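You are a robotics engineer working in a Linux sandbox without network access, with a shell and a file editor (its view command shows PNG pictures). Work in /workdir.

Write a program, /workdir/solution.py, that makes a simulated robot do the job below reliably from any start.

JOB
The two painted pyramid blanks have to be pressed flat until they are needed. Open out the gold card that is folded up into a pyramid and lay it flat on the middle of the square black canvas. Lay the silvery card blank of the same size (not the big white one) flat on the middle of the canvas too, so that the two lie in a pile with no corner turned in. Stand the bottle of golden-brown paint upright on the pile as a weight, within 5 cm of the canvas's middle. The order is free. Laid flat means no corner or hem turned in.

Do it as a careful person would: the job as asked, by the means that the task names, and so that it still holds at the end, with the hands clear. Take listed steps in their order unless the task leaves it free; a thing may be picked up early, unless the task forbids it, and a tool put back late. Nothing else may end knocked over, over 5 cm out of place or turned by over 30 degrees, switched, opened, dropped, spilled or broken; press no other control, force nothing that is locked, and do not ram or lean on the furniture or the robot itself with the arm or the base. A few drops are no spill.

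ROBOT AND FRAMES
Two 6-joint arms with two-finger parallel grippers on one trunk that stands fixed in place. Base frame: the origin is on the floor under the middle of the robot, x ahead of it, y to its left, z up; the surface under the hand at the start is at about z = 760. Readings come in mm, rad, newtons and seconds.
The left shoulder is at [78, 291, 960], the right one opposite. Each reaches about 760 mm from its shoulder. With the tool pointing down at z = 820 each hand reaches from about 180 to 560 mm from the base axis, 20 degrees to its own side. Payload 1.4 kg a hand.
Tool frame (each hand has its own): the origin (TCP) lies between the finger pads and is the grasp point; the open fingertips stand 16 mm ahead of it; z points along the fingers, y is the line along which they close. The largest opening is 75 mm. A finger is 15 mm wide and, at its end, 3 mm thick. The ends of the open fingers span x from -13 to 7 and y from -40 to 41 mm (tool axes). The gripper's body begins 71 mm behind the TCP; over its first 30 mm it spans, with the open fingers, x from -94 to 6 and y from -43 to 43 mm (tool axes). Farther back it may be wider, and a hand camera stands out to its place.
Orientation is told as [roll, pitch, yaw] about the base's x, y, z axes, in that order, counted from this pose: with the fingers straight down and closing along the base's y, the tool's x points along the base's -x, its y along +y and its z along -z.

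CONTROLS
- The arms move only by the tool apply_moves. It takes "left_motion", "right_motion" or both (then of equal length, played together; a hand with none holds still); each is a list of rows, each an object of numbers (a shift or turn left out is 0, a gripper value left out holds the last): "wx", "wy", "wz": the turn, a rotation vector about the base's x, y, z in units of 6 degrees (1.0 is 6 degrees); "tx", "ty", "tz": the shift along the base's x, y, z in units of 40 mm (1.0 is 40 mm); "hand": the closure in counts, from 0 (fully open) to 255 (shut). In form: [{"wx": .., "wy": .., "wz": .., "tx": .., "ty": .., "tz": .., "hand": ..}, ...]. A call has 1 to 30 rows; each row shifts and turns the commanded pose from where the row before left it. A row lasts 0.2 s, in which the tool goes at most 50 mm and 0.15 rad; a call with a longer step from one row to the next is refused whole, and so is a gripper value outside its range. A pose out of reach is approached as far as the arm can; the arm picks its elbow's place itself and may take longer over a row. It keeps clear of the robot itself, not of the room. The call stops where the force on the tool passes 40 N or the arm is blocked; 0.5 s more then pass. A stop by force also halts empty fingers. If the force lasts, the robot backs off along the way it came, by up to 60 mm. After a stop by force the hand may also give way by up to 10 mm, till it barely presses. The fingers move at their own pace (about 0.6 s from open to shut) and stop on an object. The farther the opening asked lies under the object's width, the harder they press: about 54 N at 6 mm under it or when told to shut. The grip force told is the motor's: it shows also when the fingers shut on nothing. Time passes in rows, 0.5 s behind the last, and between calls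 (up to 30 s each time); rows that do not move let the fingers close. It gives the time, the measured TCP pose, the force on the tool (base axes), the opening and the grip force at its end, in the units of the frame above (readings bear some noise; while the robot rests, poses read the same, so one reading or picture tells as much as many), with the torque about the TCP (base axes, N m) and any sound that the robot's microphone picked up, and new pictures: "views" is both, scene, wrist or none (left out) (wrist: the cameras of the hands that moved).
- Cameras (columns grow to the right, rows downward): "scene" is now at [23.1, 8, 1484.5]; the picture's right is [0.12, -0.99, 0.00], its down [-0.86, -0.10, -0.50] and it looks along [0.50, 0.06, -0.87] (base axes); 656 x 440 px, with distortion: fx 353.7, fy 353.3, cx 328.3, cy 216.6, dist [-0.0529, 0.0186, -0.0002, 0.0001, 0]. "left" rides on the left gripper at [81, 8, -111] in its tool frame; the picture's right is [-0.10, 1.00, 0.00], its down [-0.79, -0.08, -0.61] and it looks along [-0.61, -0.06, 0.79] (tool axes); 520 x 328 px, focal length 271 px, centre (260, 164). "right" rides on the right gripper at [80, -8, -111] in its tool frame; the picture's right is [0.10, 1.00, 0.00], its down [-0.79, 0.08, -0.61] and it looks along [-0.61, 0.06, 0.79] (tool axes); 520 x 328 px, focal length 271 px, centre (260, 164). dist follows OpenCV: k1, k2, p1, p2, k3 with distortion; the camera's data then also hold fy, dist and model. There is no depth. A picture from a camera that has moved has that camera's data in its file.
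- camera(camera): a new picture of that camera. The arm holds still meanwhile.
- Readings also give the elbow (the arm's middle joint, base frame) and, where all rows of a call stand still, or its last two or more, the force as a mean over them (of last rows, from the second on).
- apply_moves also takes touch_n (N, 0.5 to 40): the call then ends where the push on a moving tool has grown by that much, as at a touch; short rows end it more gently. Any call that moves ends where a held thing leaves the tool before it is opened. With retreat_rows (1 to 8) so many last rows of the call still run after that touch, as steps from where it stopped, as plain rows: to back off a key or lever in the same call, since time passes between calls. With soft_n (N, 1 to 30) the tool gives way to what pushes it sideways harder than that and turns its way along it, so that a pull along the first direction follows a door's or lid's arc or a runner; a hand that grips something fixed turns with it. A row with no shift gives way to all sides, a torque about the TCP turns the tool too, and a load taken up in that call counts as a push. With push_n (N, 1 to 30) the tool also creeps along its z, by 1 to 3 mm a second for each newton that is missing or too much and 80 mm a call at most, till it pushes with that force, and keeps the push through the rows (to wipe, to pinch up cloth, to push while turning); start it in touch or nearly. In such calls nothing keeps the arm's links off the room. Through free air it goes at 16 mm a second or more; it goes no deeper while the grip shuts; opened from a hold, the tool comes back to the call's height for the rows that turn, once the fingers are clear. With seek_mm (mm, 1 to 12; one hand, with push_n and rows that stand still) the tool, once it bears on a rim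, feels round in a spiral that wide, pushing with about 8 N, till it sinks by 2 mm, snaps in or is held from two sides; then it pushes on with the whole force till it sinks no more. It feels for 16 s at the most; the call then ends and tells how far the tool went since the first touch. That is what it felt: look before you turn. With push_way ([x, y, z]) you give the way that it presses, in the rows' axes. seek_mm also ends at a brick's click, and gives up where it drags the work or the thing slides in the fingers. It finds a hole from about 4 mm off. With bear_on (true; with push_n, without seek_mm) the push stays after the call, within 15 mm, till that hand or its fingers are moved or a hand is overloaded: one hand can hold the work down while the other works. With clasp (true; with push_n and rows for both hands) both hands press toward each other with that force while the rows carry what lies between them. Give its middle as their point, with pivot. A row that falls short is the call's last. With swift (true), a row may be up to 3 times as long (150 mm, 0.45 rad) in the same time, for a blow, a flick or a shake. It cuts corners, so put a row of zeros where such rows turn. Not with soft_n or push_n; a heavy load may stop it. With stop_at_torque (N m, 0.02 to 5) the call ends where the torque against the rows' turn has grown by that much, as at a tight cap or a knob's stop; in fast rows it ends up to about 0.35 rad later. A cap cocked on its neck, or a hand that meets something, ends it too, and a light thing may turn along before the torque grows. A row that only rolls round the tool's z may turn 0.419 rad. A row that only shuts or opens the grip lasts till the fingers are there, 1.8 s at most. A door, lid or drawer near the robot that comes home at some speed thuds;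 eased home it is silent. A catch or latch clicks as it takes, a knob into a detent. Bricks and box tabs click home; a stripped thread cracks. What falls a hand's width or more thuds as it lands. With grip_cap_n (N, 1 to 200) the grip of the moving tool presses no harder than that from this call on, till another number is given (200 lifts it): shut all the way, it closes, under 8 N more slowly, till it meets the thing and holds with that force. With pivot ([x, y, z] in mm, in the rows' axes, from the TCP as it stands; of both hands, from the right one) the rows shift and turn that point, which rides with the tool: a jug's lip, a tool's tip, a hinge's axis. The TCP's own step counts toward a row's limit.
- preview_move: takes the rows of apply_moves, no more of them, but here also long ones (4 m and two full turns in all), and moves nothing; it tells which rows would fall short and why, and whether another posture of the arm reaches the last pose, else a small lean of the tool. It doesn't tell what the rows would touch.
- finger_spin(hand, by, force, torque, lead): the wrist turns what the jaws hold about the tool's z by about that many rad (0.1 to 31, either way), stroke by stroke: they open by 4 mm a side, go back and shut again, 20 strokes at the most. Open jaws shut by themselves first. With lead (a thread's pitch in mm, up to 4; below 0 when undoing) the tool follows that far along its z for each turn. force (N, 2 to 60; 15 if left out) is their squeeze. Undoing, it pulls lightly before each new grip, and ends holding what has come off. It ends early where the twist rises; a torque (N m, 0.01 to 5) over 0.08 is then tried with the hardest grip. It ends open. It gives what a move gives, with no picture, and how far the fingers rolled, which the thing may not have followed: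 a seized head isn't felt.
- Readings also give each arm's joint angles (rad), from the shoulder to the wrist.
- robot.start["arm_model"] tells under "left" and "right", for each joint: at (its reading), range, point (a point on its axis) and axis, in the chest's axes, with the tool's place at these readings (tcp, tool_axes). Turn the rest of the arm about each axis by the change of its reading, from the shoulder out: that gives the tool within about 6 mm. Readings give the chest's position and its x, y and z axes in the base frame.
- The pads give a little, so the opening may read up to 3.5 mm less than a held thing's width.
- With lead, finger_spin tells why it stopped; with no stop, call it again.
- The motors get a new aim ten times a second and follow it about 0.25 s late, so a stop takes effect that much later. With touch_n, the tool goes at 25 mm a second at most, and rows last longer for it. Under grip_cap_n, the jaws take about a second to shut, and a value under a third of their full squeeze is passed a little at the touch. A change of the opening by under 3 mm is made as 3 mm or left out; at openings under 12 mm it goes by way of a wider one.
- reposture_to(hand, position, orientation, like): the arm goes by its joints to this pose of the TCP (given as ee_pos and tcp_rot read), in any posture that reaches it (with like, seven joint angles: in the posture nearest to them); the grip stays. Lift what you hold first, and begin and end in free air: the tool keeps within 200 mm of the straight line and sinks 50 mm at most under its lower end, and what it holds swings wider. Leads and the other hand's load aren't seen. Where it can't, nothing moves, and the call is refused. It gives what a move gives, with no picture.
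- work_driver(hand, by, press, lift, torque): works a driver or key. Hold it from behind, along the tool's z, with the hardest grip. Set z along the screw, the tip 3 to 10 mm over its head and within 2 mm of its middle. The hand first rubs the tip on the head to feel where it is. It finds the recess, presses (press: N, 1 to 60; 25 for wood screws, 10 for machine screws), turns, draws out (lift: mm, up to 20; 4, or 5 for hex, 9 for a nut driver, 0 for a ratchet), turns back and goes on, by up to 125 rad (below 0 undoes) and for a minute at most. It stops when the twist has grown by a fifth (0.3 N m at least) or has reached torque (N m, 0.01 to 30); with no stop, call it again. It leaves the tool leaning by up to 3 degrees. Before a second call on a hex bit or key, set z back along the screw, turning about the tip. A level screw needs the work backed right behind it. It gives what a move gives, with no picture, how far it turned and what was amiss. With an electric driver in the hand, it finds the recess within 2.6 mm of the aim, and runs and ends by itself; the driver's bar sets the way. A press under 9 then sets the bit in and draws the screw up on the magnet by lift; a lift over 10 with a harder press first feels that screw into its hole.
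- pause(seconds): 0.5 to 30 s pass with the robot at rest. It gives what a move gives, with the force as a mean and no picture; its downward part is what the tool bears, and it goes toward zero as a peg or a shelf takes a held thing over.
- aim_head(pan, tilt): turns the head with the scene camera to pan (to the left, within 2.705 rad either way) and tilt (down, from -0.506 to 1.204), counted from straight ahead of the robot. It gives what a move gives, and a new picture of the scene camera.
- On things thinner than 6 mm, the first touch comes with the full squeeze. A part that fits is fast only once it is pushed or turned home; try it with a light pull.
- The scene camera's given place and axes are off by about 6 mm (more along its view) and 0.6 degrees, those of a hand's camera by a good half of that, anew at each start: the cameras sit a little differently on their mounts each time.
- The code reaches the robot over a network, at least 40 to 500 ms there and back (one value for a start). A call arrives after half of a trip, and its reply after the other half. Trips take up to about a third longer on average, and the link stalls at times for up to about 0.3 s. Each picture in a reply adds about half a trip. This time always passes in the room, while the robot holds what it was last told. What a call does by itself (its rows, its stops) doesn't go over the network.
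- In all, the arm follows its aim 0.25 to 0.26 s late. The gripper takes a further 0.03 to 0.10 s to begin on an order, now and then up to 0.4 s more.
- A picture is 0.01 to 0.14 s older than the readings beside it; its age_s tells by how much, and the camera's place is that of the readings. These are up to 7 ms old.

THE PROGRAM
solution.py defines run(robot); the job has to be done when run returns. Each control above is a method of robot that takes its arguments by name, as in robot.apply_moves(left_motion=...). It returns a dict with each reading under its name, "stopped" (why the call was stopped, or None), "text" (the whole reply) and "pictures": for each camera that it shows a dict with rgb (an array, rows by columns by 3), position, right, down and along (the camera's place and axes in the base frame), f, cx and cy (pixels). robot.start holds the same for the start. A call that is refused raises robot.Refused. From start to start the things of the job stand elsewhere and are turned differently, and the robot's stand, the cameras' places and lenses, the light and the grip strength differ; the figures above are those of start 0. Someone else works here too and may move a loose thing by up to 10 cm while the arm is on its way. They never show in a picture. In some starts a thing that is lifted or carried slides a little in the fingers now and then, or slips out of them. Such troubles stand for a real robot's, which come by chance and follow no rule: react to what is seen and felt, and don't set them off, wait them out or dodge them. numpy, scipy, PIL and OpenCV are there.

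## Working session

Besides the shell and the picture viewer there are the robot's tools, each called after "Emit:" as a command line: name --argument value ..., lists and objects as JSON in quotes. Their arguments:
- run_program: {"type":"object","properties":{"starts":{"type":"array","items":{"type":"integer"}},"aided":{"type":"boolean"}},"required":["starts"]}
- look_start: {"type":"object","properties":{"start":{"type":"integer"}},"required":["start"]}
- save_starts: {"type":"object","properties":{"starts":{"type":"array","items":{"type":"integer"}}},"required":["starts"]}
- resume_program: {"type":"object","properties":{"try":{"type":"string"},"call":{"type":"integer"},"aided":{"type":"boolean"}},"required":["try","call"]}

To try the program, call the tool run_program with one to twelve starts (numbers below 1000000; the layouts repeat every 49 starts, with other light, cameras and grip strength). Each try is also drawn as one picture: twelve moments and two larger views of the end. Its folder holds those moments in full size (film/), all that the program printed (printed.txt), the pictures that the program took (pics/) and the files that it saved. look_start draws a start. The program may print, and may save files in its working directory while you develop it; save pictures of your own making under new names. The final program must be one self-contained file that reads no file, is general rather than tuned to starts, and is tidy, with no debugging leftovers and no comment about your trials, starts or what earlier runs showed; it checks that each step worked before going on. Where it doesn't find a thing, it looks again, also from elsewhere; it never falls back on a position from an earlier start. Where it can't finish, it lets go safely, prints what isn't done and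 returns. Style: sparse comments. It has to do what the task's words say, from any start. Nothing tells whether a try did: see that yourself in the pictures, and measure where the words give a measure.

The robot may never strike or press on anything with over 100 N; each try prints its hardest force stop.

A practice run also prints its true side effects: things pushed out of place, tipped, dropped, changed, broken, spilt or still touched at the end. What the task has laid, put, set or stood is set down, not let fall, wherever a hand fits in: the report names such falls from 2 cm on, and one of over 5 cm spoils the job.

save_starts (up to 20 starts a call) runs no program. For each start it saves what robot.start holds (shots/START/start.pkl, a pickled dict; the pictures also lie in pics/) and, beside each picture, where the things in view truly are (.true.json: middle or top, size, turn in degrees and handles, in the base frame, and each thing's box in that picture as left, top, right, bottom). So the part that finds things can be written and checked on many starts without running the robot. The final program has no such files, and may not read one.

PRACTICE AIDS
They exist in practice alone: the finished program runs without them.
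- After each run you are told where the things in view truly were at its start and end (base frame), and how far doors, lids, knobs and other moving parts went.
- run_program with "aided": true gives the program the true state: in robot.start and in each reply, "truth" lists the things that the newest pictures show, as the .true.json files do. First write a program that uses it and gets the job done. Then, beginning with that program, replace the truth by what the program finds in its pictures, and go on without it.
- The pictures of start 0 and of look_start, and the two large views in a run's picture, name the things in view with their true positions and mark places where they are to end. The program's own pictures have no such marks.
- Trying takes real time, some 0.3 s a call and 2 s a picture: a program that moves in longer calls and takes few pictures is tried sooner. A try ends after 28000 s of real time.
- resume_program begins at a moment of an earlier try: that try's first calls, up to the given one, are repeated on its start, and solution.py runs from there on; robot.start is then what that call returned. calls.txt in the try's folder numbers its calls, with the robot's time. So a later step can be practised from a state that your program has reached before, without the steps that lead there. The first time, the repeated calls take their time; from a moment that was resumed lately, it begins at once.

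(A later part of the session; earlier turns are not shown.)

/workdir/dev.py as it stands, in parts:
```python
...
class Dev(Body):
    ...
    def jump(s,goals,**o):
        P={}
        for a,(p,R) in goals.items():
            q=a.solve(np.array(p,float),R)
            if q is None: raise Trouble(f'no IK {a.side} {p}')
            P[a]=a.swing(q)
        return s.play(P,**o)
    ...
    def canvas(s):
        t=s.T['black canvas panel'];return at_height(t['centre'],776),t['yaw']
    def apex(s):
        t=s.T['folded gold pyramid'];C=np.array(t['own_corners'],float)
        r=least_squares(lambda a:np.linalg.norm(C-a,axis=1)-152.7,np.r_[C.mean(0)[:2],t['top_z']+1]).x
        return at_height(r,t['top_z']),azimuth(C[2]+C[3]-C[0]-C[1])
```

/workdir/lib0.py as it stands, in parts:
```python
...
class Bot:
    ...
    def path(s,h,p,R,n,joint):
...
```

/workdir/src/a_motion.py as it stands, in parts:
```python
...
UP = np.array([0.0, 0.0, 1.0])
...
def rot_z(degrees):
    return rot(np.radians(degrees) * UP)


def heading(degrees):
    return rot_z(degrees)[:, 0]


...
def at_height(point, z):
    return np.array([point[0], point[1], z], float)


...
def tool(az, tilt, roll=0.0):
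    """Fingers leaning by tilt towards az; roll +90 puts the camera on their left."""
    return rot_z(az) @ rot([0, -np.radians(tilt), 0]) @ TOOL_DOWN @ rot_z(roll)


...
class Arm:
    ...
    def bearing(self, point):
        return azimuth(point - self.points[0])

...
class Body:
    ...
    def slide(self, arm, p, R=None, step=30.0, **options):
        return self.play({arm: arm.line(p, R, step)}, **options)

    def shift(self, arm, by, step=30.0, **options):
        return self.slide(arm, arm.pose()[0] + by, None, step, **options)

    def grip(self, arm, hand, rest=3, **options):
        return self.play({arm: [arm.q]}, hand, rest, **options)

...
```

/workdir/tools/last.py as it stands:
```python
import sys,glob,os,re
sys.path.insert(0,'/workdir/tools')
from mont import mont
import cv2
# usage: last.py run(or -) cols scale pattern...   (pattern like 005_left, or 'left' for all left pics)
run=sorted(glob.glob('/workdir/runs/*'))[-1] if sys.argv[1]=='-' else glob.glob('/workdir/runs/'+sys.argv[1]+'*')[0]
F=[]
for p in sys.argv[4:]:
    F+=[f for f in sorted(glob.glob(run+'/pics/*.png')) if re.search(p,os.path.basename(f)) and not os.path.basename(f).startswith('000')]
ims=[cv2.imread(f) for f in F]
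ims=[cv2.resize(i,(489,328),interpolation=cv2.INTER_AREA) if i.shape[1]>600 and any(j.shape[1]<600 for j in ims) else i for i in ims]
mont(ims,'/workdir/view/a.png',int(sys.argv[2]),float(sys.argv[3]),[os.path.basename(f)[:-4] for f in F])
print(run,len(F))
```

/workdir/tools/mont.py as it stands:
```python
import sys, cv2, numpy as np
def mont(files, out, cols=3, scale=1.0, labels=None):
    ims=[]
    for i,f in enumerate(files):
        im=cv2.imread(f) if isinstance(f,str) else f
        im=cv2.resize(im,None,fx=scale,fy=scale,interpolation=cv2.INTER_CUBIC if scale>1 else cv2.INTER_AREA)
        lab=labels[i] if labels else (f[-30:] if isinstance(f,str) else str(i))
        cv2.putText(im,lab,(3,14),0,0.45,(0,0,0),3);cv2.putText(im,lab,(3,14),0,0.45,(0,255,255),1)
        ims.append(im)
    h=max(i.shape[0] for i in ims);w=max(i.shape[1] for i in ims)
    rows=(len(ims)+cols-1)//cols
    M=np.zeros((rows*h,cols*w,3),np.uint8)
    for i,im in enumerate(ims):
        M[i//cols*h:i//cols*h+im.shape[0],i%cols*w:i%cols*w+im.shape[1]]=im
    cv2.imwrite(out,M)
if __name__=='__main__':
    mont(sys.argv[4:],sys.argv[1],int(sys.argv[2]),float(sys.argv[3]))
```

Emit:
run_program --starts '[0,3,10,26]' --aided true

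```text
start 0: the program ran to its end; ended at 50 s after 19 calls; force stops 0; side effects: none; picture: runs/015_start0/film.png
truly, at the start (base frame, mm): folded gold pyramid middle [726.0, 142.0, 792.0], its own corners [[603.0, 150.0, 767.0], [603.0, 141.0, 767.0], [789.0, 32.0, 762.0], [795.0, 248.0, 762.0]], 73% lying open; middle of the canvas top [343.0, 19.0, 775.0], turned -5.0 degrees; top silver blank middle [672.0, 139.0, 764.0], its own corners [[774.0, 1.0, 764.0], [828.0, 210.0, 761.0], [615.0, 263.0, 767.0], [558.0, 59.0, 766.0]], 100% lying open; gold paint bottle middle [597.0, -277.0, 807.0], turned 134.0 degrees; black canvas panel middle [343.0, 19.0, 768.0], turned -5.0 degrees; gold paint cap middle [597.0, -277.0, 849.0], turned 134.0 degrees; dial middle [290.0, -470.0, 808.0], turned to 0.0 degrees (shut 0.0, open 355.0); kitchen timer middle [290.0, -470.0, 777.0], turned 100.0 degrees
truly, at the end (base frame, mm): folded gold pyramid middle [342.0, 61.0, 804.0], its own corners [[288.0, -52.0, 778.0], [307.0, -60.0, 779.0], [467.0, 84.0, 776.0], [267.0, 163.0, 777.0]], 76% lying open; top silver blank middle [327.0, 8.0, 777.0], its own corners [[497.0, 32.0, 778.0], [338.0, 179.0, 776.0], [190.0, 17.0, 779.0], [343.0, -131.0, 779.0]], 100% lying open; gold paint bottle middle [597.0, -277.0, 807.0], turned 134.0 degrees; dial middle [290.0, -470.0, 808.0], turned to 0.0 degrees (shut 0.0, open 355.0); small spray bottle trigger middle [320.0, -649.0, 940.0], turned to -0.0 degrees (shut 0.0, open 20.0); small spray bottle middle [310.0, -620.0, 872.0], turned 110.0 degrees; kitchen timer middle [290.0, -470.0, 777.0], turned 100.0 degrees; brush rinsing jar middle [450.0, -500.0, 807.0], turned 90.0 degrees; big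 white pyramid blank middle [564.0, 436.0, 761.0], its own corners [[426.0, 594.0, 762.0], [361.0, 334.0, 761.0], [656.0, 286.0, 764.0], [698.0, 545.0, 765.0]], 100% lying open; sponge middle [550.0, -610.0, 775.0]; dish of gold paint middle [590.0, -380.0, 774.0], turned 90.0 degrees; gold paint cap middle [597.0, -277.0, 849.0], turned 134.0 degrees; dish of white glue middle [515.0, 725.0, 774.0], turned 90.0 degrees
truly, parts that move: dial turns from 0 (shut) to 355 (open) degrees: 0 at the start, 0 to 0 on the way, 0 at the end; small spray bottle trigger turns from 0 (shut) to 20 (open) degrees: -0 at the start, -0 to -0 on the way, -0 at the end
[604, 150, 1], [602, 139, 3], [789, 32, 0], [796, 247, 0]] 87.0 0.74
    T top silver [[775, -10, 1], [842, 196, 0], [632, 262, 2], [563, 61, 3]] 3.0 1.0
down r t=18.7 [541.  39. 780.] err [0. 2. 7.] rot [ 0.7 -0.2  0.3] F [-4. -3.  5.] o 30.1 
push r t=22.0 [576.  74. 780.] err [ 7. -6.  7.] rot [ 0.5 -0.6 -0.7] F [-9. -6.  4.] o 30.1 
    T folded gol [[603, 152, 2], [602, 139, 2], [789, 32, 0], [797, 247, 0]] 87.0 0.74
    T top silver [[775, -10, 2], [842, 196, 1], [633, 262, 2], [563, 62, 15]] 15.0 1.0
grip r t=23.9 [576.  74. 780.] err [ 5. -1.  8.] rot [ 0.4 -0.8 -0.6] F [-5. -5.  5.] o 1.4 
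    T folded gol [[603, 151, 1], [602, 139, 2], [788, 29, 0], [797, 245, 0]] 87.0 0.75
    T top silver [[772, -12, 3], [842, 193, 0], [634, 262, 2], [566, 68, 31]] 31.0 1.0
corner in tool [  7.  -6. -13.] OPEN 1.4
lift r t=31.6 [576.  74. 801.] err [ 1. -1. -1.] rot [-0.1  0.2 -0.3] F [ 3.  0. -2.] o 1.4 
    T folded gol [[596, 150, 2], [596, 135, 3], [786, 33, 0], [788, 249, 0]] 87.0 0.77
    T top silver [[769, -8, 8], [834, 198, 0], [624, 262, 4], [562, 69, 42]] 42.0 1.0
c1 r t=34.5 [448.  -5. 801.] err [3. 1. 4.] rot [ 0.7 -0.4 -0.4] F [ 4.  2. -0.] o 1.4 
    T folded gol [[459, 82, 19], [464, 57, 18], [671, -2, 0], [632, 210, 1]] 91.0 0.77
    T top silver [[650, -52, 3], [684, 161, 1], [469, 194, 21], [436, -9, 49]] 49.0 1.0
c2 r t=37.5 [321. -84. 801.] err [ 1. -1.  3.] rot [ 0.5  0.  -0.5] F [ 2.  2. -4.] o 1.4 
    T folded gol [[304, -5, 18], [317, -23, 17], [530, 5, 15], [409, 183, 17]] 101.0 0.77
    T top silver [[525, -55, 21], [478, 156, 17], [264, 106, 19], [308, -94, 50]] 50.0 1.0
c3 r t=40.0 [ 345. -113.  801.] err [-2. -0.  2.] rot [ 0.4  1.  -0.5] F [-4.  1.  3.] o 1.4 
    T folded gol [[286, -55, 18], [308, -63, 17], [470, 80, 16], [270, 160, 17]] 101.0 0.77
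    T top silver [[498, 27, 20], [341, 176, 16], [192, 15, 19], [339, -126, 50]] 50.0 1.0
low r t=41.1 [ 345. -113.  790.] err [-1.  1.  7.] rot [ 0.9  1.4 -0.6] F [-4.  0.  4.] o 1.4 
open r t=42.5 [ 345. -113.  796.] err [ 1. -1.  1.] rot [0.1 0.1 0.1] F [ 3.  1. -2.] o 15.4 
back r t=44.1 [ 359. -150.  796.] err [ 2. -1. -0.] rot [-0.1  0.2 -0. ] F [-5.  1.  1.] o 15.4 
    T folded gol [[288, -52, 18], [307, -60, 19], [467, 84, 16], [267, 163, 17]] 102.0 0.76
    T top silver [[497, 32, 18], [338, 179, 16], [190, 17, 19], [343, -131, 19]] 19.0 1.0
silver off [ -1.   5. -16.] 92.10081709848288 apex (array([343.2697643 ,  62.33944227, 862.        ]), np.float64(68.83426290104339))

start 3: the program ran to its end; ended at 23 s after 8 calls; force stops 1, the hardest at 40 N; side effects: none; picture: runs/015_start3/film.png
truly, at the start (base frame, mm): folded gold pyramid middle [726.0, 92.0, 792.0], its own corners [[603.0, 100.0, 767.0], [603.0, 91.0, 767.0], [789.0, -18.0, 762.0], [795.0, 198.0, 762.0]], 73% lying open; middle of the canvas top [353.0, 15.0, 775.0], turned 13.0 degrees; top silver blank middle [672.0, 89.0, 764.0], its own corners [[774.0, -49.0, 764.0], [828.0, 160.0, 761.0], [615.0, 214.0, 767.0], [558.0, 9.0, 766.0]], 100% lying open; gold paint bottle middle [692.0, -254.0, 807.0], turned -77.0 degrees; black canvas panel middle [353.0, 15.0, 768.0], turned 13.0 degrees; dial middle [290.0, -520.0, 808.0], turned to 0.0 degrees (shut 0.0, open 355.0); kitchen timer middle [290.0, -520.0, 777.0], turned 100.0 degrees; gold paint cap middle [692.0, -254.0, 849.0], turned -77.0 degrees
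truly, at the end (base frame, mm): folded gold pyramid middle [726.0, 92.0, 792.0], its own corners [[603.0, 100.0, 767.0], [603.0, 91.0, 767.0], [789.0, -18.0, 762.0], [795.0, 198.0, 762.0]], 73% lying open; middle of the canvas top [353.0, 15.0, 775.0], turned 13.0 degrees; top silver blank middle [692.0, 92.0, 761.0], its own corners [[786.0, -51.0, 761.0], [851.0, 155.0, 761.0], [642.0, 220.0, 763.0], [573.0, 18.0, 763.0]], 100% lying open; gold paint bottle middle [692.0, -254.0, 807.0], turned -77.0 degrees; big white pyramid blank middle [564.0, 386.0, 761.0], its own corners [[425.0, 544.0, 762.0], [361.0, 284.0, 761.0], [656.0, 236.0, 764.0], [698.0, 495.0, 765.0]], 100% lying open; black canvas panel middle [353.0, 15.0, 768.0], turned 13.0 degrees; gold paint cap middle [692.0, -254.0, 849.0], turned -77.0 degrees; eraser middle [970.0, -200.0, 766.0], turned 90.0 degrees
truly, parts that move: dial turns from 0 (shut) to 355 (open) degrees: 0 at the start, 0 to 0 on the way, 0 at the end
pin l t=11.8 [627. 166. 758.] err [11. -3. 21.] rot [-0.2 -3.5  0.1] F [-6.  2.  6.] o 0.0 
    T top silver [[779, -57, 1], [842, 150, 1], [631, 212, 1], [565, 9, 4]] 4.0 1.0
    T top silver [[780, -57, 1], [842, 150, 1], [631, 212, 1], [566, 9, 4]] 4.0 1.0
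down r t=18.4 [541. -11. 780.] err [ 1.  2. 10.] rot [ 1.3 -0.6  1. ] F [-5. -2.  4.] o 29.8 
push r t=21.4 [576.  24. 780.] err [  2. -18.  13.] rot [ 0.8 -1.1 -0.9] F [ 0. -1. -0.] o 29.9 STOP stopped in row 12 (right hand): the force on the tool passed its limit at 40 N (the readings are from after the stop); the commanded pose is now the measured one
    T top silver [[780, -57, 1], [844, 149, 1], [633, 212, 3], [566, 10, 6]] 6.0 1.0
grip r t=23.2 [578.   7. 794.] err [ 0. -0. -0.] rot [ 0. -0. -0.] F [0. 0. 1.] o 0.0 
    T top silver [[786, -51, 1], [851, 155, 1], [642, 220, 3], [573, 18, 3]] 5.0 1.0
corner in tool [ 12. -23.  21.] OPEN 0.0

start 10: the program ran to its end; ended at 58 s after 19 calls; force stops 0; side effects: none; picture: runs/015_start10/film.png
truly, at the start (base frame, mm): folded gold pyramid middle [726.0, 142.0, 792.0], its own corners [[603.0, 150.0, 767.0], [603.0, 141.0, 767.0], [789.0, 32.0, 762.0], [795.0, 248.0, 762.0]], 73% lying open; middle of the canvas top [312.0, -2.0, 775.0], turned -93.0 degrees; top silver blank middle [672.0, 139.0, 764.0], its own corners [[774.0, 1.0, 764.0], [828.0, 210.0, 761.0], [615.0, 264.0, 767.0], [558.0, 59.0, 766.0]], 100% lying open; gold paint bottle middle [762.0, -267.0, 807.0], turned -79.0 degrees; black canvas panel middle [312.0, -2.0, 768.0], turned -93.0 degrees; dial middle [290.0, -470.0, 808.0], turned to 0.0 degrees (shut 0.0, open 355.0); kitchen timer middle [290.0, -470.0, 777.0], turned 100.0 degrees; brush rinsing jar middle [450.0, -500.0, 807.0], turned 90.0 degrees; dish of gold paint middle [590.0, -380.0, 774.0], turned 90.0 degrees
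truly, at the end (base frame, mm): folded gold pyramid middle [309.0, 47.0, 804.0], its own corners [[258.0, -69.0, 779.0], [282.0, -77.0, 779.0], [432.0, 78.0, 776.0], [227.0, 145.0, 777.0]], 79% lying open; middle of the canvas top [312.0, -2.0, 775.0], turned -93.0 degrees; top silver blank middle [296.0, -10.0, 777.0], its own corners [[464.0, 25.0, 777.0], [296.0, 162.0, 776.0], [159.0, -10.0, 779.0], [321.0, -148.0, 779.0]], 100% lying open; gold paint bottle middle [762.0, -267.0, 807.0], turned -79.0 degrees; small spray bottle trigger middle [321.0, -649.0, 940.0], turned to -0.0 degrees (shut 0.0, open 20.0); dial middle [290.0, -470.0, 808.0], turned to 0.0 degrees (shut 0.0, open 355.0); small spray bottle middle [310.0, -620.0, 872.0], turned 110.0 degrees; kitchen timer middle [290.0, -470.0, 777.0], turned 100.0 degrees; brush rinsing jar middle [450.0, -500.0, 807.0], turned 90.0 degrees; sponge middle [550.0, -610.0, 775.0]; big white pyramid blank middle [564.0, 436.0, 761.0], its own corners [[425.0, 594.0, 762.0], [361.0, 334.0, 761.0], [656.0, 286.0, 764.0], [698.0, 545.0, 765.0]], 100% lying open; dish of gold paint middle [590.0, -380.0, 774.0], turned 90.0 degrees; dish of white glue middle [515.0, 725.0, 774.0], turned 90.0 degrees
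truly, parts that move: dial turns from 0 (shut) to 355 (open) degrees: 0 at the start, 0 to 0 on the way, 0 at the end; small spray bottle trigger turns from 0 (shut) to 20 (open) degrees: -0 at the start, -0 to -0 on the way, -0 at the end
7, 1], [838, 199, 1], [628, 263, 2], [561, 61, 4]] 4.0 1.0
    T top silver [[774, -7, 1], [839, 199, 1], [628, 263, 2], [561, 61, 4]] 4.0 1.0
down r t=20.8 [541.  39. 780.] err [-3.  1. -1.] rot [-0.1  0.7  0.2] F [-4. -2.  2.] o 30.5 
    T top silver [[774, -7, 1], [839, 199, 1], [629, 263, 2], [561, 61, 4]] 4.0 1.0
push r t=24.5 [576.  74. 780.] err [-0. -0. -0.] rot [-0.3  0.1  0.1] F [-7. -4.  3.] o 30.5 
    T top silver [[774, -8, 1], [839, 199, 1], [629, 263, 2], [562, 62, 18]] 18.0 1.0
grip r t=26.8 [576.  74. 780.] err [ 1. -0. -0.] rot [ 0.1 -0.1 -0.3] F [-2. -2.  2.] o 1.4 
    T folded gol [[603, 151, 1], [602, 140, 1], [790, 34, 0], [795, 249, 0]] 87.0 0.74
    T top silver [[776, -7, 3], [839, 200, 0], [628, 262, 2], [568, 65, 32]] 32.0 1.0
corner in tool [ -0.   2. -17.] OPEN 1.4
lift r t=35.6 [576.  74. 801.] err [-0. -0. -1.] rot [-0.1  0.2 -0.3] F [ 5.  2. -2.] o 1.4 
    T folded gol [[601, 150, 6], [599, 136, 9], [789, 35, 0], [791, 251, 0]] 89.0 0.76
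    T top silver [[775, -7, 11], [834, 200, 0], [623, 260, 2], [567, 65, 51]] 51.0 1.0
c1 r t=39.4 [433. -16. 801.] err [-0. -2.  1.] rot [-0.2  0.4 -0.5] F [ 4.  2. -3.] o 1.4 
    T folded gol [[447, 71, 17], [451, 48, 17], [656, -16, 0], [622, 196, 0]] 90.0 0.77
    T top silver [[640, -66, 3], [671, 147, 0], [455, 177, 20], [426, -25, 53]] 53.0 1.0
c2 r t=43.1 [ 290. -105.  801.] err [-0. -0.  3.] rot [ 0.3  0.3 -0.3] F [1. 2. 1.] o 1.4 
    T folded gol [[282, -24, 18], [296, -43, 17], [509, -10, 14], [385, 166, 17]] 101.0 0.78
    T top silver [[504, -73, 20], [452, 137, 16], [239, 83, 20], [288, -115, 53]] 53.0 1.0
c3 r t=46.2 [ 315. -134.  801.] err [-2.  3.  4.] rot [ 0.9  1.5 -0.8] F [-5.  1.  3.] o 1.4 
    T folded gol [[258, -69, 19], [282, -76, 17], [436, 74, 16], [233, 145, 16]] 101.0 0.77
    T top silver [[467, 21, 19], [302, 161, 16], [161, -7, 19], [317, -140, 49]] 49.0 1.0
low r t=47.9 [ 315. -134.  790.] err [-1.  4. 11.] rot [ 1.8  1.7 -0.8] F [-3.  0.  5.] o 1.4 
open r t=49.6 [ 315. -134.  796.] err [-0.  2.  3.] rot [ 0.6  0.8 -0.2] F [ 2. -2. -2.] o 15.4 
back r t=51.6 [ 329. -171.  796.] err [ 0.  0. -1.] rot [-0.1  0.3  0.1] F [-3.  1.  2.] o 15.4 
    T folded gol [[258, -69, 19], [282, -77, 19], [432, 78, 16], [227, 145, 17]] 102.0 0.79
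    T top silver [[464, 25, 17], [296, 162, 16], [159, -10, 19], [321, -148, 19]] 19.0 1.0
silver off [ -2.   9. -16.] 95.93741609948152 apex (array([309.30621893,  48.38941411, 862.        ]), np.float64(72.12584024629923))

start 26: the program ran to its end; ended at 54 s after 19 calls; force stops 0; side effects: none; picture: runs/015_start26/film.png
truly, at the start (base frame, mm): folded gold pyramid middle [726.0, 192.0, 792.0], its own corners [[603.0, 200.0, 767.0], [603.0, 191.0, 767.0], [789.0, 82.0, 762.0], [795.0, 298.0, 762.0]], 73% lying open; middle of the canvas top [339.0, -18.0, 775.0], turned -7.0 degrees; top silver blank middle [672.0, 189.0, 764.0], its own corners [[774.0, 51.0, 764.0], [828.0, 260.0, 761.0], [615.0, 314.0, 767.0], [558.0, 109.0, 766.0]], 100% lying open; gold paint bottle middle [591.0, -220.0, 807.0], turned 99.0 degrees; black canvas panel middle [339.0, -18.0, 768.0], turned -7.0 degrees; dial middle [290.0, -420.0, 808.0], turned to 0.0 degrees (shut 0.0, open 355.0); gold paint cap middle [591.0, -220.0, 849.0], turned 99.0 degrees; kitchen timer middle [290.0, -420.0, 777.0], turned 100.0 degrees; brush rinsing jar middle [450.0, -450.0, 807.0], turned 90.0 degrees
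truly, at the end (base frame, mm): folded gold pyramid middle [342.0, 16.0, 804.0], its own corners [[284.0, -96.0, 778.0], [309.0, -107.0, 780.0], [467.0, 40.0, 776.0], [266.0, 119.0, 777.0]], 77% lying open; top silver blank middle [319.0, -37.0, 777.0], its own corners [[488.0, -11.0, 778.0], [328.0, 134.0, 776.0], [182.0, -30.0, 779.0], [336.0, -176.0, 780.0]], 100% lying open; gold paint bottle middle [591.0, -220.0, 807.0], turned 99.0 degrees; small spray bottle trigger middle [321.0, -599.0, 940.0], turned to -0.0 degrees (shut 0.0, open 20.0); small spray bottle middle [310.0, -570.0, 872.0], turned 110.0 degrees; dial middle [290.0, -420.0, 808.0], turned to 0.0 degrees (shut 0.0, open 355.0); kitchen timer middle [290.0, -420.0, 777.0], turned 100.0 degrees; brush rinsing jar middle [450.0, -450.0, 807.0], turned 90.0 degrees; sponge middle [550.0, -560.0, 775.0]; big white pyramid blank middle [564.0, 486.0, 761.0], its own corners [[425.0, 644.0, 762.0], [361.0, 384.0, 761.0], [656.0, 336.0, 764.0], [698.0, 595.0, 765.0]], 100% lying open; dish of gold paint middle [590.0, -330.0, 774.0], turned 90.0 degrees; gold paint cap middle [591.0, -220.0, 849.0], turned 99.0 degrees
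truly, parts that move: dial turns from 0 (shut) to 355 (open) degrees: 0 at the start, 0 to 0 on the way, 0 at the end; small spray bottle trigger turns from 0 (shut) to 20 (open) degrees: -0 at the start, -0 to -0 on the way, -0 at the end
], [835, 253, 1], [624, 314, 1], [559, 111, 3]] 4.0 1.0
    T top silver [[773, 45, 1], [835, 252, 1], [624, 314, 1], [559, 111, 3]] 4.0 1.0
down r t=19.8 [541.  89. 780.] err [ 0.  3. 11.] rot [ 1.3 -0.4  0.6] F [-9. -8.  8.] o 30.4 
push r t=23.3 [576. 124. 780.] err [ 8. -5. 12.] rot [ 0.8 -1.1 -0.6] F [-7. -7.  7.] o 30.1 
    T folded gol [[602, 202, 2], [601, 189, 2], [789, 82, 0], [795, 298, 0]] 87.0 0.74
    T top silver [[774, 46, 2], [835, 253, 0], [624, 314, 1], [560, 112, 18]] 18.0 1.0
grip r t=25.6 [576. 124. 780.] err [5. 0. 9.] rot [ 0.9 -1.  -0.3] F [-4. -3.  3.] o 1.6 
    T folded gol [[600, 205, 2], [599, 191, 3], [784, 81, 0], [796, 296, 0]] 87.0 0.75
    T top silver [[767, 44, 2], [835, 249, 0], [626, 316, 1], [562, 121, 31]] 31.0 1.0
corner in tool [ 11.  -8. -14.] OPEN 1.6
lift r t=33.5 [576. 124. 801.] err [-1. -0. -0.] rot [ 0.3 -0.3 -0.5] F [ 6.  3. -3.] o 1.6 
    T folded gol [[590, 203, 2], [589, 180, 4], [781, 83, 0], [783, 299, 1]] 86.0 0.73
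    T top silver [[761, 46, 3], [823, 254, 1], [613, 315, 4], [555, 121, 41]] 41.0 1.0
c1 r t=37.0 [447.   1. 801.] err [2. 0. 4.] rot [ 0.5 -0.5 -0.3] F [ 4.  2. -3.] o 1.6 
    T folded gol [[453, 83, 20], [460, 54, 19], [669, 4, 0], [623, 215, 1]] 90.0 0.79
    T top silver [[641, -41, 1], [671, 173, 1], [454, 201, 19], [427, -2, 49]] 49.0 1.0
c2 r t=40.4 [ 317. -121.  801.] err [ 0. -1.  1.] rot [ 0.6  0.1 -0.1] F [ 2.  2. -1.] o 1.6 
    T folded gol [[295, -45, 19], [311, -68, 18], [524, -35, 15], [401, 142, 17]] 101.0 0.79
    T top silver [[513, -90, 18], [462, 120, 16], [249, 67, 19], [298, -133, 51]] 51.0 1.0
c3 r t=43.2 [ 342. -150.  801.] err [-0.  1.  0.] rot [ 0.2  0.9 -0.5] F [-5.  1.  2.] o 1.6 
    T folded gol [[283, -100, 19], [310, -110, 19], [467, 37, 16], [267, 115, 17]] 101.0 0.77
    T top silver [[489, -15, 18], [329, 131, 16], [182, -33, 19], [334, -170, 53]] 53.0 1.0
low r t=44.7 [ 342. -150.  790.] err [0. 1. 3.] rot [ 0.4  0.8 -0.4] F [-5. -1.  6.] o 1.6 
open r t=46.3 [ 342. -150.  796.] err [ 1. -0.  1.] rot [ 0.1  0.  -0. ] F [ 4. -1. -2.] o 15.6 
back r t=48.1 [ 356. -187.  796.] err [ 1.  0. -2.] rot [-0.1  0.1 -0.1] F [-3.  1.  2.] o 15.4 
    T folded gol [[284, -96, 18], [309, -107, 20], [467, 40, 16], [266, 119, 17]] 101.0 0.77
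    T top silver [[488, -11, 18], [328, 134, 16], [182, -30, 19], [336, -176, 20]] 20.0 1.0
silver off [ -6.  -3. -16.] 92.83050080998427 apex (array([342.57774577,  17.56874451, 861.        ]), np.float64(68.85650356177268))
```

View /workdir/runs/015_start10/film.png

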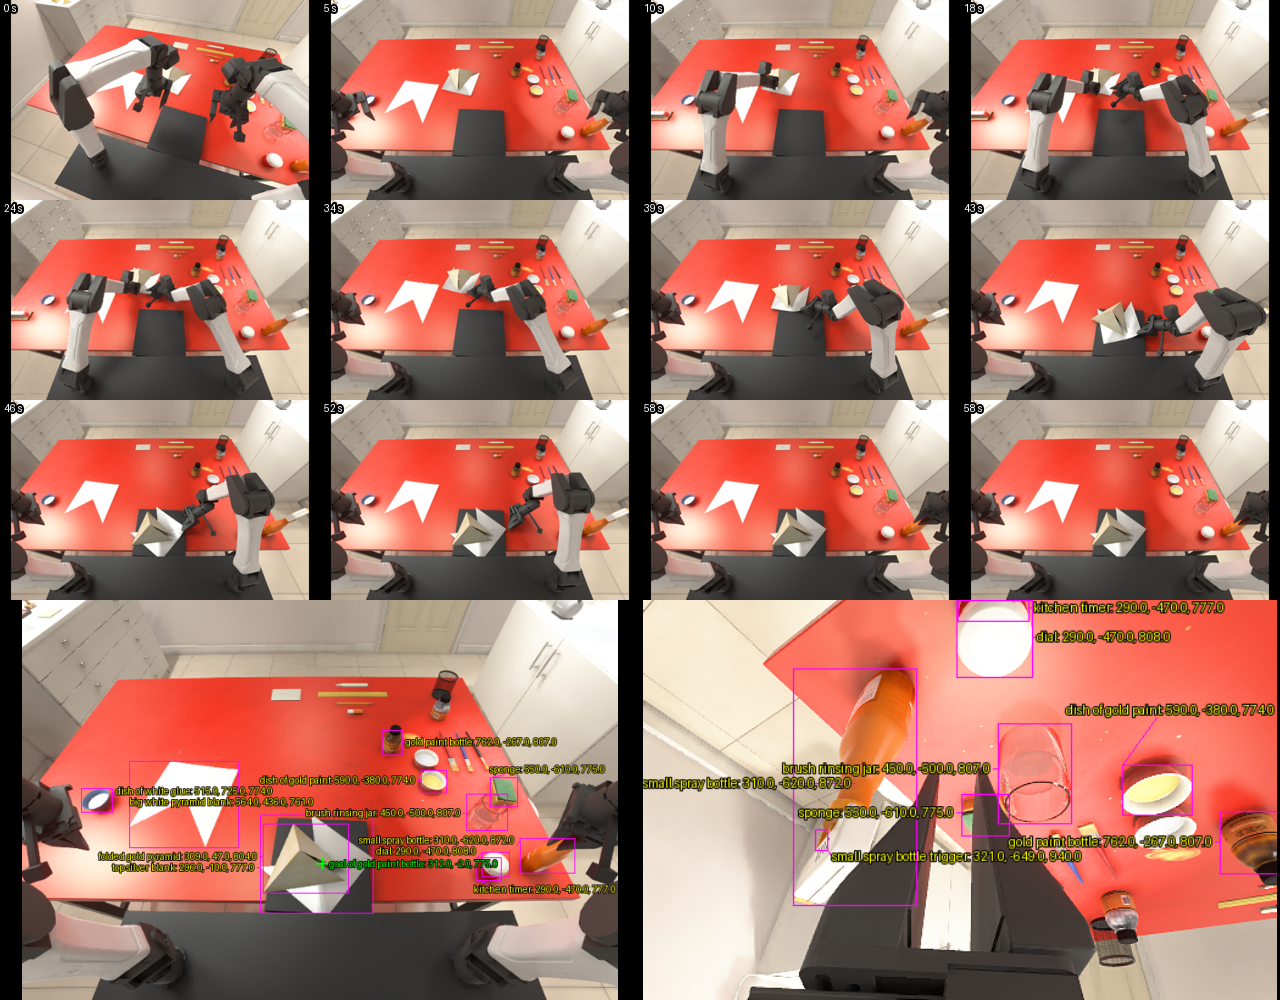

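```bash
cd /workdir; python3 - <<'E'
import sys,glob,cv2
sys.path.insert(0,'/workdir/tools')
from mont import mont
F=[]
for s in (0,10,26):
    F+=sorted(glob.glob(f'/workdir/runs/015_start{s}/pics/*right.png'))[1:4]
mont(F,'/workdir/view/a.png',3,1.0)
E
head -5 runs/015_start0/printed.txt runs/015_start10/printed.txt runs/015_start26/printed.txt
```

```text
==> runs/015_start0/printed.txt <==
pin l t=11.5 [627. 214. 758.] err [10. -2. 17.] rot [-0.  -3.   0.1] F [-5.  2.  5.] o 0.0 
    T folded gol [[604, 150, 1], [602, 139, 3], [789, 32, 0], [796, 247, 0]] 87.0 0.74
    T top silver [[775, -10, 1], [842, 196, 0], [632, 262, 2], [563, 61, 3]] 3.0 1.0
down r t=18.7 [541.  39. 780.] err [0. 2. 7.] rot [ 0.7 -0.2  0.3] F [-4. -3.  5.] o 30.1 
push r t=22.0 [576.  74. 780.] err [ 7. -6.  7.] rot [ 0.5 -0.6 -0.7] F [-9. -6.  4.] o 30.1 

==> runs/015_start10/printed.txt <==
pin l t=12.8 [627. 215. 758.] err [ 9. -1. 15.] rot [ 0.1 -2.5 -0.1] F [ 2. -0.  2.] o 0.0 
    T top silver [[774, -7, 1], [838, 199, 1], [628, 263, 2], [561, 61, 4]] 4.0 1.0
    T top silver [[774, -7, 1], [839, 199, 1], [628, 263, 2], [561, 61, 4]] 4.0 1.0
down r t=20.8 [541.  39. 780.] err [-3.  1. -1.] rot [-0.1  0.7  0.2] F [-4. -2.  2.] o 30.5 
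    T top silver [[774, -7, 1], [839, 199, 1], [629, 263, 2], [561, 61, 4]] 4.0 1.0

==> runs/015_start26/printed.txt <==
pin l t=11.9 [627. 264. 758.] err [ 5. -1.  8.] rot [ 0.3 -1.4 -0.2] F [-4.  1.  5.] o 0.0 
    T top silver [[773, 46, 1], [835, 253, 1], [624, 314, 1], [559, 111, 3]] 4.0 1.0
    T top silver [[773, 45, 1], [835, 252, 1], [624, 314, 1], [559, 111, 3]] 4.0 1.0
down r t=19.8 [541.  89. 780.] err [ 0.  3. 11.] rot [ 1.3 -0.4  0.6] F [-9. -8.  8.] o 30.4 
push r t=23.3 [576. 124. 780.] err [ 8. -5. 12.] rot [ 0.8 -1.1 -0.6] F [-7. -7.  7.] o 30.1 
```

View /workdir/view/a.png

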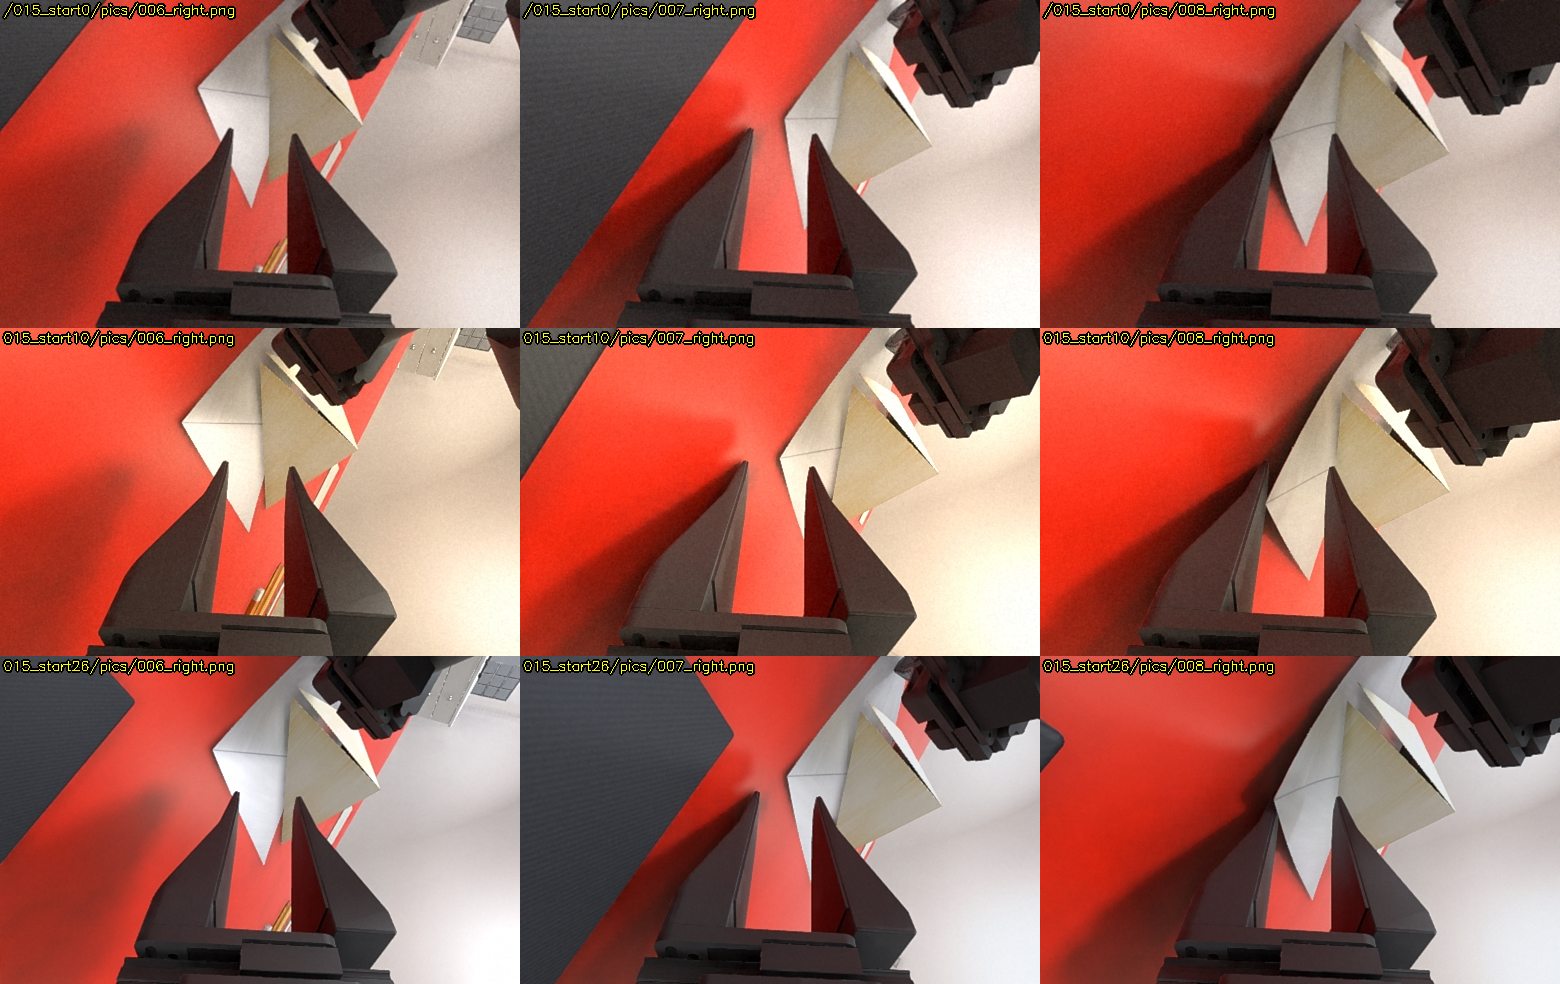

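```bash
cd /workdir && python3 tools/last.py 015_start3 3 1.0 'right' '006_scene'; ls runs/015_start3/film
```

```text
/workdir/runs/015_start3 5
00_0s.png
01_0s.png
02_4s.png
03_4s.png
04_10s.png
05_10s.png
06_16s.png
07_16s.png
08_21s.png
09_21s.png
10_23s.png
11_23s.png
```

View /workdir/view/a.png

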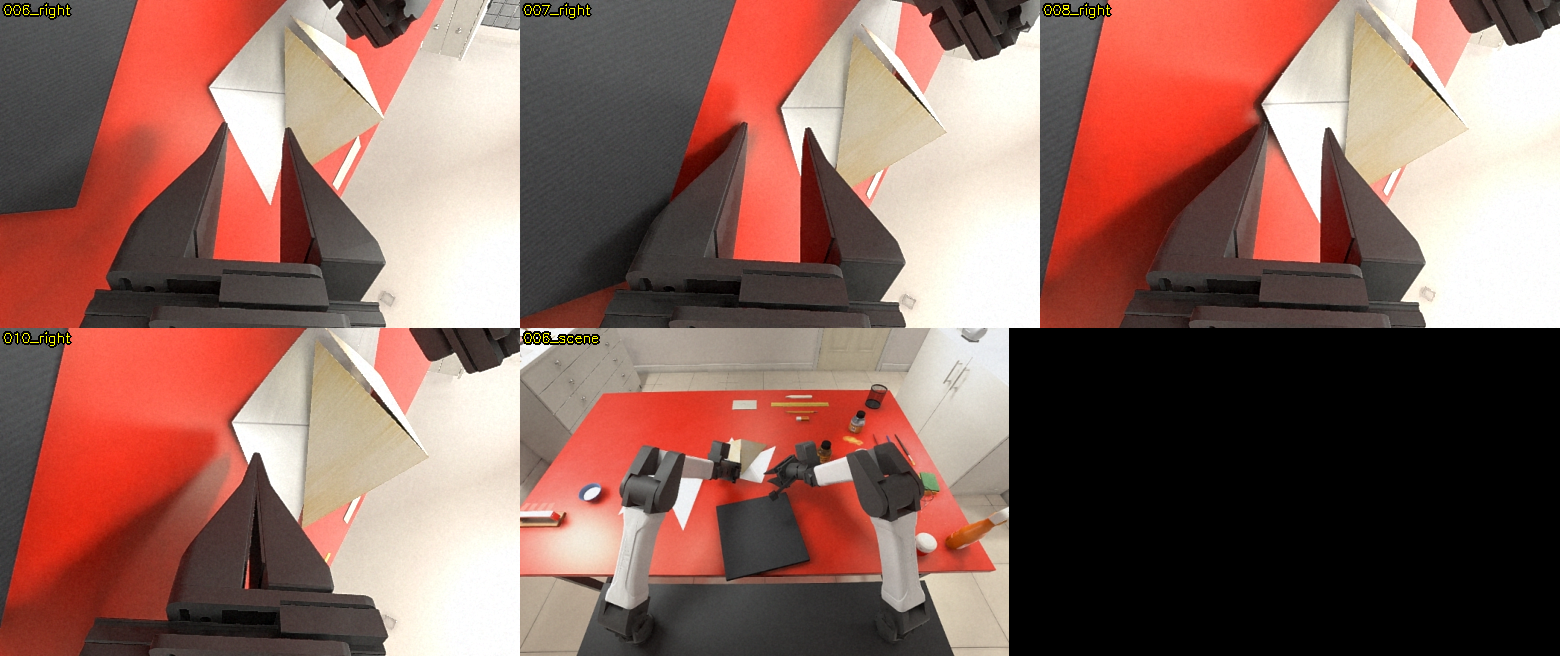

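```bash
cd /workdir; cat > solution.py <<'E'
import sys
sys.path.insert(0,'/workdir')
from dev import *
def run(robot):
    global RES
    b=None
    for r in ('015_start0','015_start10','015_start26'):
        H=pickle.load(open('/workdir/runs/'+r+'/state.pkl','rb'))
        if min(abs(t-robot.start['t']) for t in H)<0.3: b=Dev(robot,resume=r)
    L,Rt=b.left,b.right
    cen,yaw=b.canvas();A,g=b.apex();print(cen,A,g)
    d=heading(g)
    p=A+18*d;R=tool(L.bearing(p),30,0);o=-16*R[:,2]
    b.jump({L:(p+o+35*UP,R)},hand=255,views='both',tag='over')
    b.slide(L,at_height(p,825)+o,step=8,views='both',tag='p1')
    b.slide(L,at_height(p,798)+o,step=8,views='both',tag='p2')
    A2,g2=b.apex();print('apex',A2,g2,'finger rel',rot_z(-g2)@(p-A2))
    p=cen+(-8+33)*d
    b.slide(L,at_height(p,795)+o,step=8,views='both',tag='drag')
    b.slide(L,at_height(p,760)+o,step=8,rest=8,views='both',tag='flat')
    b.slide(L,at_height(p,860)+o,step=15,views='both',tag='up')
    A2,g2=b.apex();print('apex',A2-cen,g2)
    p=A2+62*heading(g2);R=tool(g2+190,40,-90 if 0 else 0);R=tool(-70,40,-60);o=-16*R[:,2]
    b.jump({L:(at_height(p,850)+o,R)})
    b.slide(L,at_height(p,768)+o,step=10,views='both',tag='hold')
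    cap=np.array(b.T['gold paint cap']['centre'])
    az=Rt.bearing(cap);R=tool(az,45,0)
    b.jump({Rt:(cap-60*R[:,2]+40*UP,R)},hand=0,views='both',tag='see')
    b.slide(Rt,cap-45*R[:,2],step=15,views='wrist',tag='pre')
    b.slide(Rt,cap+2*UP,step=10,views='wrist',tag='at')
    b.grip(Rt,255,rest=4,views='wrist',tag='grip')
    b.shift(Rt,40*UP,step=10,views='both',tag='lift');print(b.T['gold paint bottle'])
    end=at_height(cen,cap[2]+40);R2=tool(Rt.bearing(end),45,0)
    b.slide(Rt,end,R2,step=20,views='both',tag='carry');print(b.T['gold paint bottle'])
    b.slide(Rt,at_height(end,cap[2]+12),step=5,views='both',tag='down');print(b.T['gold paint bottle'])
    b.grip(Rt,0,rest=4,views='both',tag='open');print(b.T['gold paint bottle'])
    b.shift(Rt,-60*R2[:,2]+20*UP,step=15)
    b.shift(L,[0,30,100],step=15)
    b.jump({L:([260,470,1000],tool(35,10)),Rt:([260,-470,1000],tool(-35,10))},views='scene')
E
```

```text
(no output)
```

Emit:
resume_program --try "015_start0" --call 19 --aided true

```text
start 0: the program ran to its end; ended at 97 s after 19 calls; force stops 0; side effects: none; picture: runs/016_start0/film.png
truly, at the start (base frame, mm): folded gold pyramid middle [726.0, 142.0, 792.0], its own corners [[603.0, 150.0, 767.0], [603.0, 141.0, 767.0], [789.0, 32.0, 762.0], [795.0, 248.0, 762.0]], 73% lying open; middle of the canvas top [343.0, 19.0, 775.0], turned -5.0 degrees; top silver blank middle [672.0, 139.0, 764.0], its own corners [[774.0, 1.0, 764.0], [828.0, 210.0, 761.0], [615.0, 263.0, 767.0], [558.0, 59.0, 766.0]], 100% lying open; gold paint bottle middle [597.0, -277.0, 807.0], turned 134.0 degrees; black canvas panel middle [343.0, 19.0, 768.0], turned -5.0 degrees; gold paint cap middle [597.0, -277.0, 849.0], turned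 134.0 degrees; dial middle [290.0, -470.0, 808.0], turned to 0.0 degrees (shut 0.0, open 355.0); kitchen timer middle [290.0, -470.0, 777.0], turned 100.0 degrees
truly, at the end (base frame, mm): folded gold pyramid middle [315.0, -13.0, 787.0], its own corners [[185.0, -111.0, 778.0], [375.0, -164.0, 776.0], [442.0, 40.0, 780.0], [235.0, 99.0, 780.0]], 100% lying open; middle of the canvas top [342.0, 19.0, 775.0], turned -5.0 degrees; top silver blank middle [312.0, -49.0, 777.0], its own corners [[478.0, -8.0, 777.0], [306.0, 122.0, 777.0], [174.0, -54.0, 777.0], [341.0, -186.0, 778.0]], 100% lying open; gold paint bottle middle [597.0, -277.0, 807.0], turned 134.0 degrees; dial middle [290.0, -470.0, 808.0], turned to 0.0 degrees (shut 0.0, open 355.0); small spray bottle middle [310.0, -620.0, 872.0], turned 110.0 degrees; kitchen timer middle [290.0, -470.0, 777.0], turned 100.0 degrees; brush rinsing jar middle [450.0, -500.0, 807.0], turned 90.0 degrees; sponge middle [550.0, -610.0, 775.0]; big white pyramid blank middle [564.0, 436.0, 761.0], its own corners [[426.0, 594.0, 762.0], [361.0, 334.0, 761.0], [656.0, 286.0, 764.0], [698.0, 545.0, 765.0]], 100% lying open; dish of gold paint middle [590.0, -380.0, 774.0], turned 90.0 degrees; gold paint cap middle [597.0, -277.0, 849.0], turned 134.0 degrees; dish of white glue middle [515.0, 725.0, 774.0], turned 90.0 degrees
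truly, parts that move: dial turns from 0 (shut) to 355 (open) degrees: 0 at the start, 0 to 0 on the way, 0 at the end
.0 1.0
up l t=65.2 [315.  26. 874.] err [ 1. -0.  1.] rot [ 0.1 -0.5  0.4] F [ 1. -0. -2.] o 0.0 
    T folded gol [[183, -109, 18], [372, -164, 16], [441, 40, 20], [234, 100, 20]] 50.0 1.0
    T top silver [[477, -8, 17], [306, 124, 17], [173, -52, 17], [340, -185, 18]] 21.0 1.0
apex [ -3.17144614 -27.45476318  34.        ] 73.79841260518845
hold l t=69.9 [323.  40. 780.] err [  6. -11.  15.] rot [-3.4 -1.3 -0.6] F [-2.  2.  9.] o 0.0 
    T folded gol [[176, -113, 18], [382, -182, 17], [450, 22, 23], [246, 91, 24]] 24.0 1.0
    T top silver [[483, -29, 17], [319, 111, 17], [178, -57, 17], [337, -198, 18]] 19.0 1.0
see r t=73.4 [ 555. -279.  931.] err [ -57. -339.  213.] rot [ -3.4 -36.4 -73.8] F [-5.  3. -3.] o 74.9 
    T folded gol [[176, -113, 18], [382, -183, 17], [450, 21, 23], [247, 90, 24]] 24.0 1.0
    T top silver [[483, -29, 17], [319, 111, 17], [178, -57, 17], [337, -199, 18]] 19.0 1.0
pre r t=74.9 [ 565. -278.  881.] err [ -63. -342.  198.] rot [ -4.8 -34.8 -73.7] F [-0.  0.  2.] o 74.9 
at r t=76.6 [ 597. -277.  851.] err [ -60. -341.  197.] rot [ -4.8 -34.3 -73.4] F [-5.  2. -2.] o 74.9 
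grip r t=78.7 [ 597. -277.  851.] err [ -59. -341.  199.] rot [ -4.6 -34.7 -73.9] F [-3.  1. -0.] o 0.0 
lift r t=80.4 [ 597. -277.  891.] err [ -56. -342.  203.] rot [ -4.4 -34.7 -73.9] F [-2.  0. -4.] o 0.0 
{'name': 'gold paint bottle', 'centre': [597.0, -277.0, 807.0], 'size': [64.0, 64.0, 94.0], 'yaw': 134.0, 'tilt': 0, 'foot_top_z': [760.0, 854.0]}
carry r t=85.3 [312.  -2. 889.] err [ -57. -333.  205.] rot [ 23.4 -26.8 -73.3] F [-0. -1. -2.] o 0.0 
    T folded gol [[176, -113, 18], [381, -183, 17], [450, 21, 23], [247, 90, 24]] 24.0 1.0
{'name': 'gold paint bottle', 'centre': [597.0, -277.0, 807.0], 'size': [64.0, 64.0, 94.0], 'yaw': 134.0, 'tilt': 0, 'foot_top_z': [760.0, 854.0]}
down r t=87.2 [312.  -2. 861.] err [ -62. -339.  200.] rot [ 21.9 -26.6 -73.3] F [0. 1. 2.] o 0.0 STOP None
{'name': 'gold paint bottle', 'centre': [597.0, -277.0, 807.0], 'size': [64.0, 64.0, 94.0], 'yaw': 134.0, 'tilt': 0, 'foot_top_z': [760.0, 854.0]}
open r t=89.4 [ 250. -341. 1061.] err [ 0. -0.  0.] rot [-0.3 -0.3  0. ] F [-0.  0.  0.] o 74.5 
{'name': 'gold paint bottle', 'centre': [597.0, -277.0, 807.0], 'size': [64.0, 64.0, 94.0], 'yaw': 134.0, 'tilt': 0, 'foot_top_z': [760.0, 854.0]}
    T folded gol [[185, -111, 18], [375, -164, 16], [442, 40, 20], [235, 99, 20]] 50.0 1.0
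    T top silver [[478, -8, 17], [306, 122, 17], [174, -54, 17], [341, -186, 18]] 21.0 1.0
```

```bash
cd /workdir && head -22 runs/016_start0/printed.txt; python3 tools/last.py - 4 0.75 'left' 
```

```text
[312.  -2. 776.] [343.2697643   62.33944227 862.        ] 68.83426290104339
over l t=53.0 [343.  84. 911.] err [ 0.  1. -4.] rot [0.5 0.4 0.2] F [-2.  3.  1.] o 0.0 
p1 l t=55.7 [343.  84. 839.] err [-1.  0. -2.] rot [0.4 0.3 0.3] F [0. 1. 2.] o 0.0 
    T folded gol [[258, -53, 19], [328, -80, 19], [467, 84, 17], [267, 162, 17]] 93.0 0.87
    T top silver [[496, 32, 18], [338, 179, 17], [190, 17, 18], [343, -131, 19]] 19.0 1.0
p2 l t=57.2 [343.  84. 812.] err [-1.  0. -1.] rot [0.2 0.3 0.3] F [-0.  0.  4.] o 0.0 
    T folded gol [[201, -41, 17], [378, -109, 17], [468, 87, 23], [267, 164, 21]] 56.0 1.0
    T top silver [[496, 32, 17], [338, 179, 17], [190, 17, 17], [343, -131, 19]] 20.0 1.0
apex [330.28066428  30.086721   816.        ] 68.74259969392133 finger rel [52.76756441 -0.38304301 46.        ]
drag l t=59.8 [315.  26. 809.] err [-1.  1. -1.] rot [ 0.3 -0.   0.2] F [-2.  5.  2.] o 0.0 
    T folded gol [[175, -103, 17], [372, -164, 16], [439, 40, 28], [235, 103, 24]] 46.0 1.0
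    T top silver [[474, -10, 17], [306, 125, 17], [170, -47, 17], [333, -184, 18]] 21.0 1.0
flat l t=63.1 [315.  26. 774.] err [ 14. -15.  20.] rot [-3.5 -3.6  0.3] F [-1.  2. 11.] o 0.0 
    T folded gol [[176, -109, 18], [378, -188, 17], [456, 12, 24], [257, 91, 24]] 24.0 1.0
    T top silver [[487, -38, 17], [329, 109, 17], [181, -53, 18], [334, -201, 19]] 19.0 1.0
up l t=65.2 [315.  26. 874.] err [ 1. -0.  1.] rot [ 0.1 -0.5  0.4] F [ 1. -0. -2.] o 0.0 
    T folded gol [[183, -109, 18], [372, -164, 16], [441, 40, 20], [234, 100, 20]] 50.0 1.0
    T top silver [[477, -8, 17], [306, 124, 17], [173, -52, 17], [340, -185, 18]] 21.0 1.0
apex [ -3.17144614 -27.45476318  34.        ] 73.79841260518845
hold l t=69.9 [323.  40. 780.] err [  6. -11.  15.] rot [-3.4 -1.3 -0.6] F [-2.  2.  9.] o 0.0 
    T folded gol [[176, -113, 18], [382, -182, 17], [450, 22, 23], [246, 91, 24]] 24.0 1.0
    T top silver [[483, -29, 17], [319, 111, 17], [178, -57, 17], [337, -198, 18]] 19.0 1.0
/workdir/runs/016_start0 7
```

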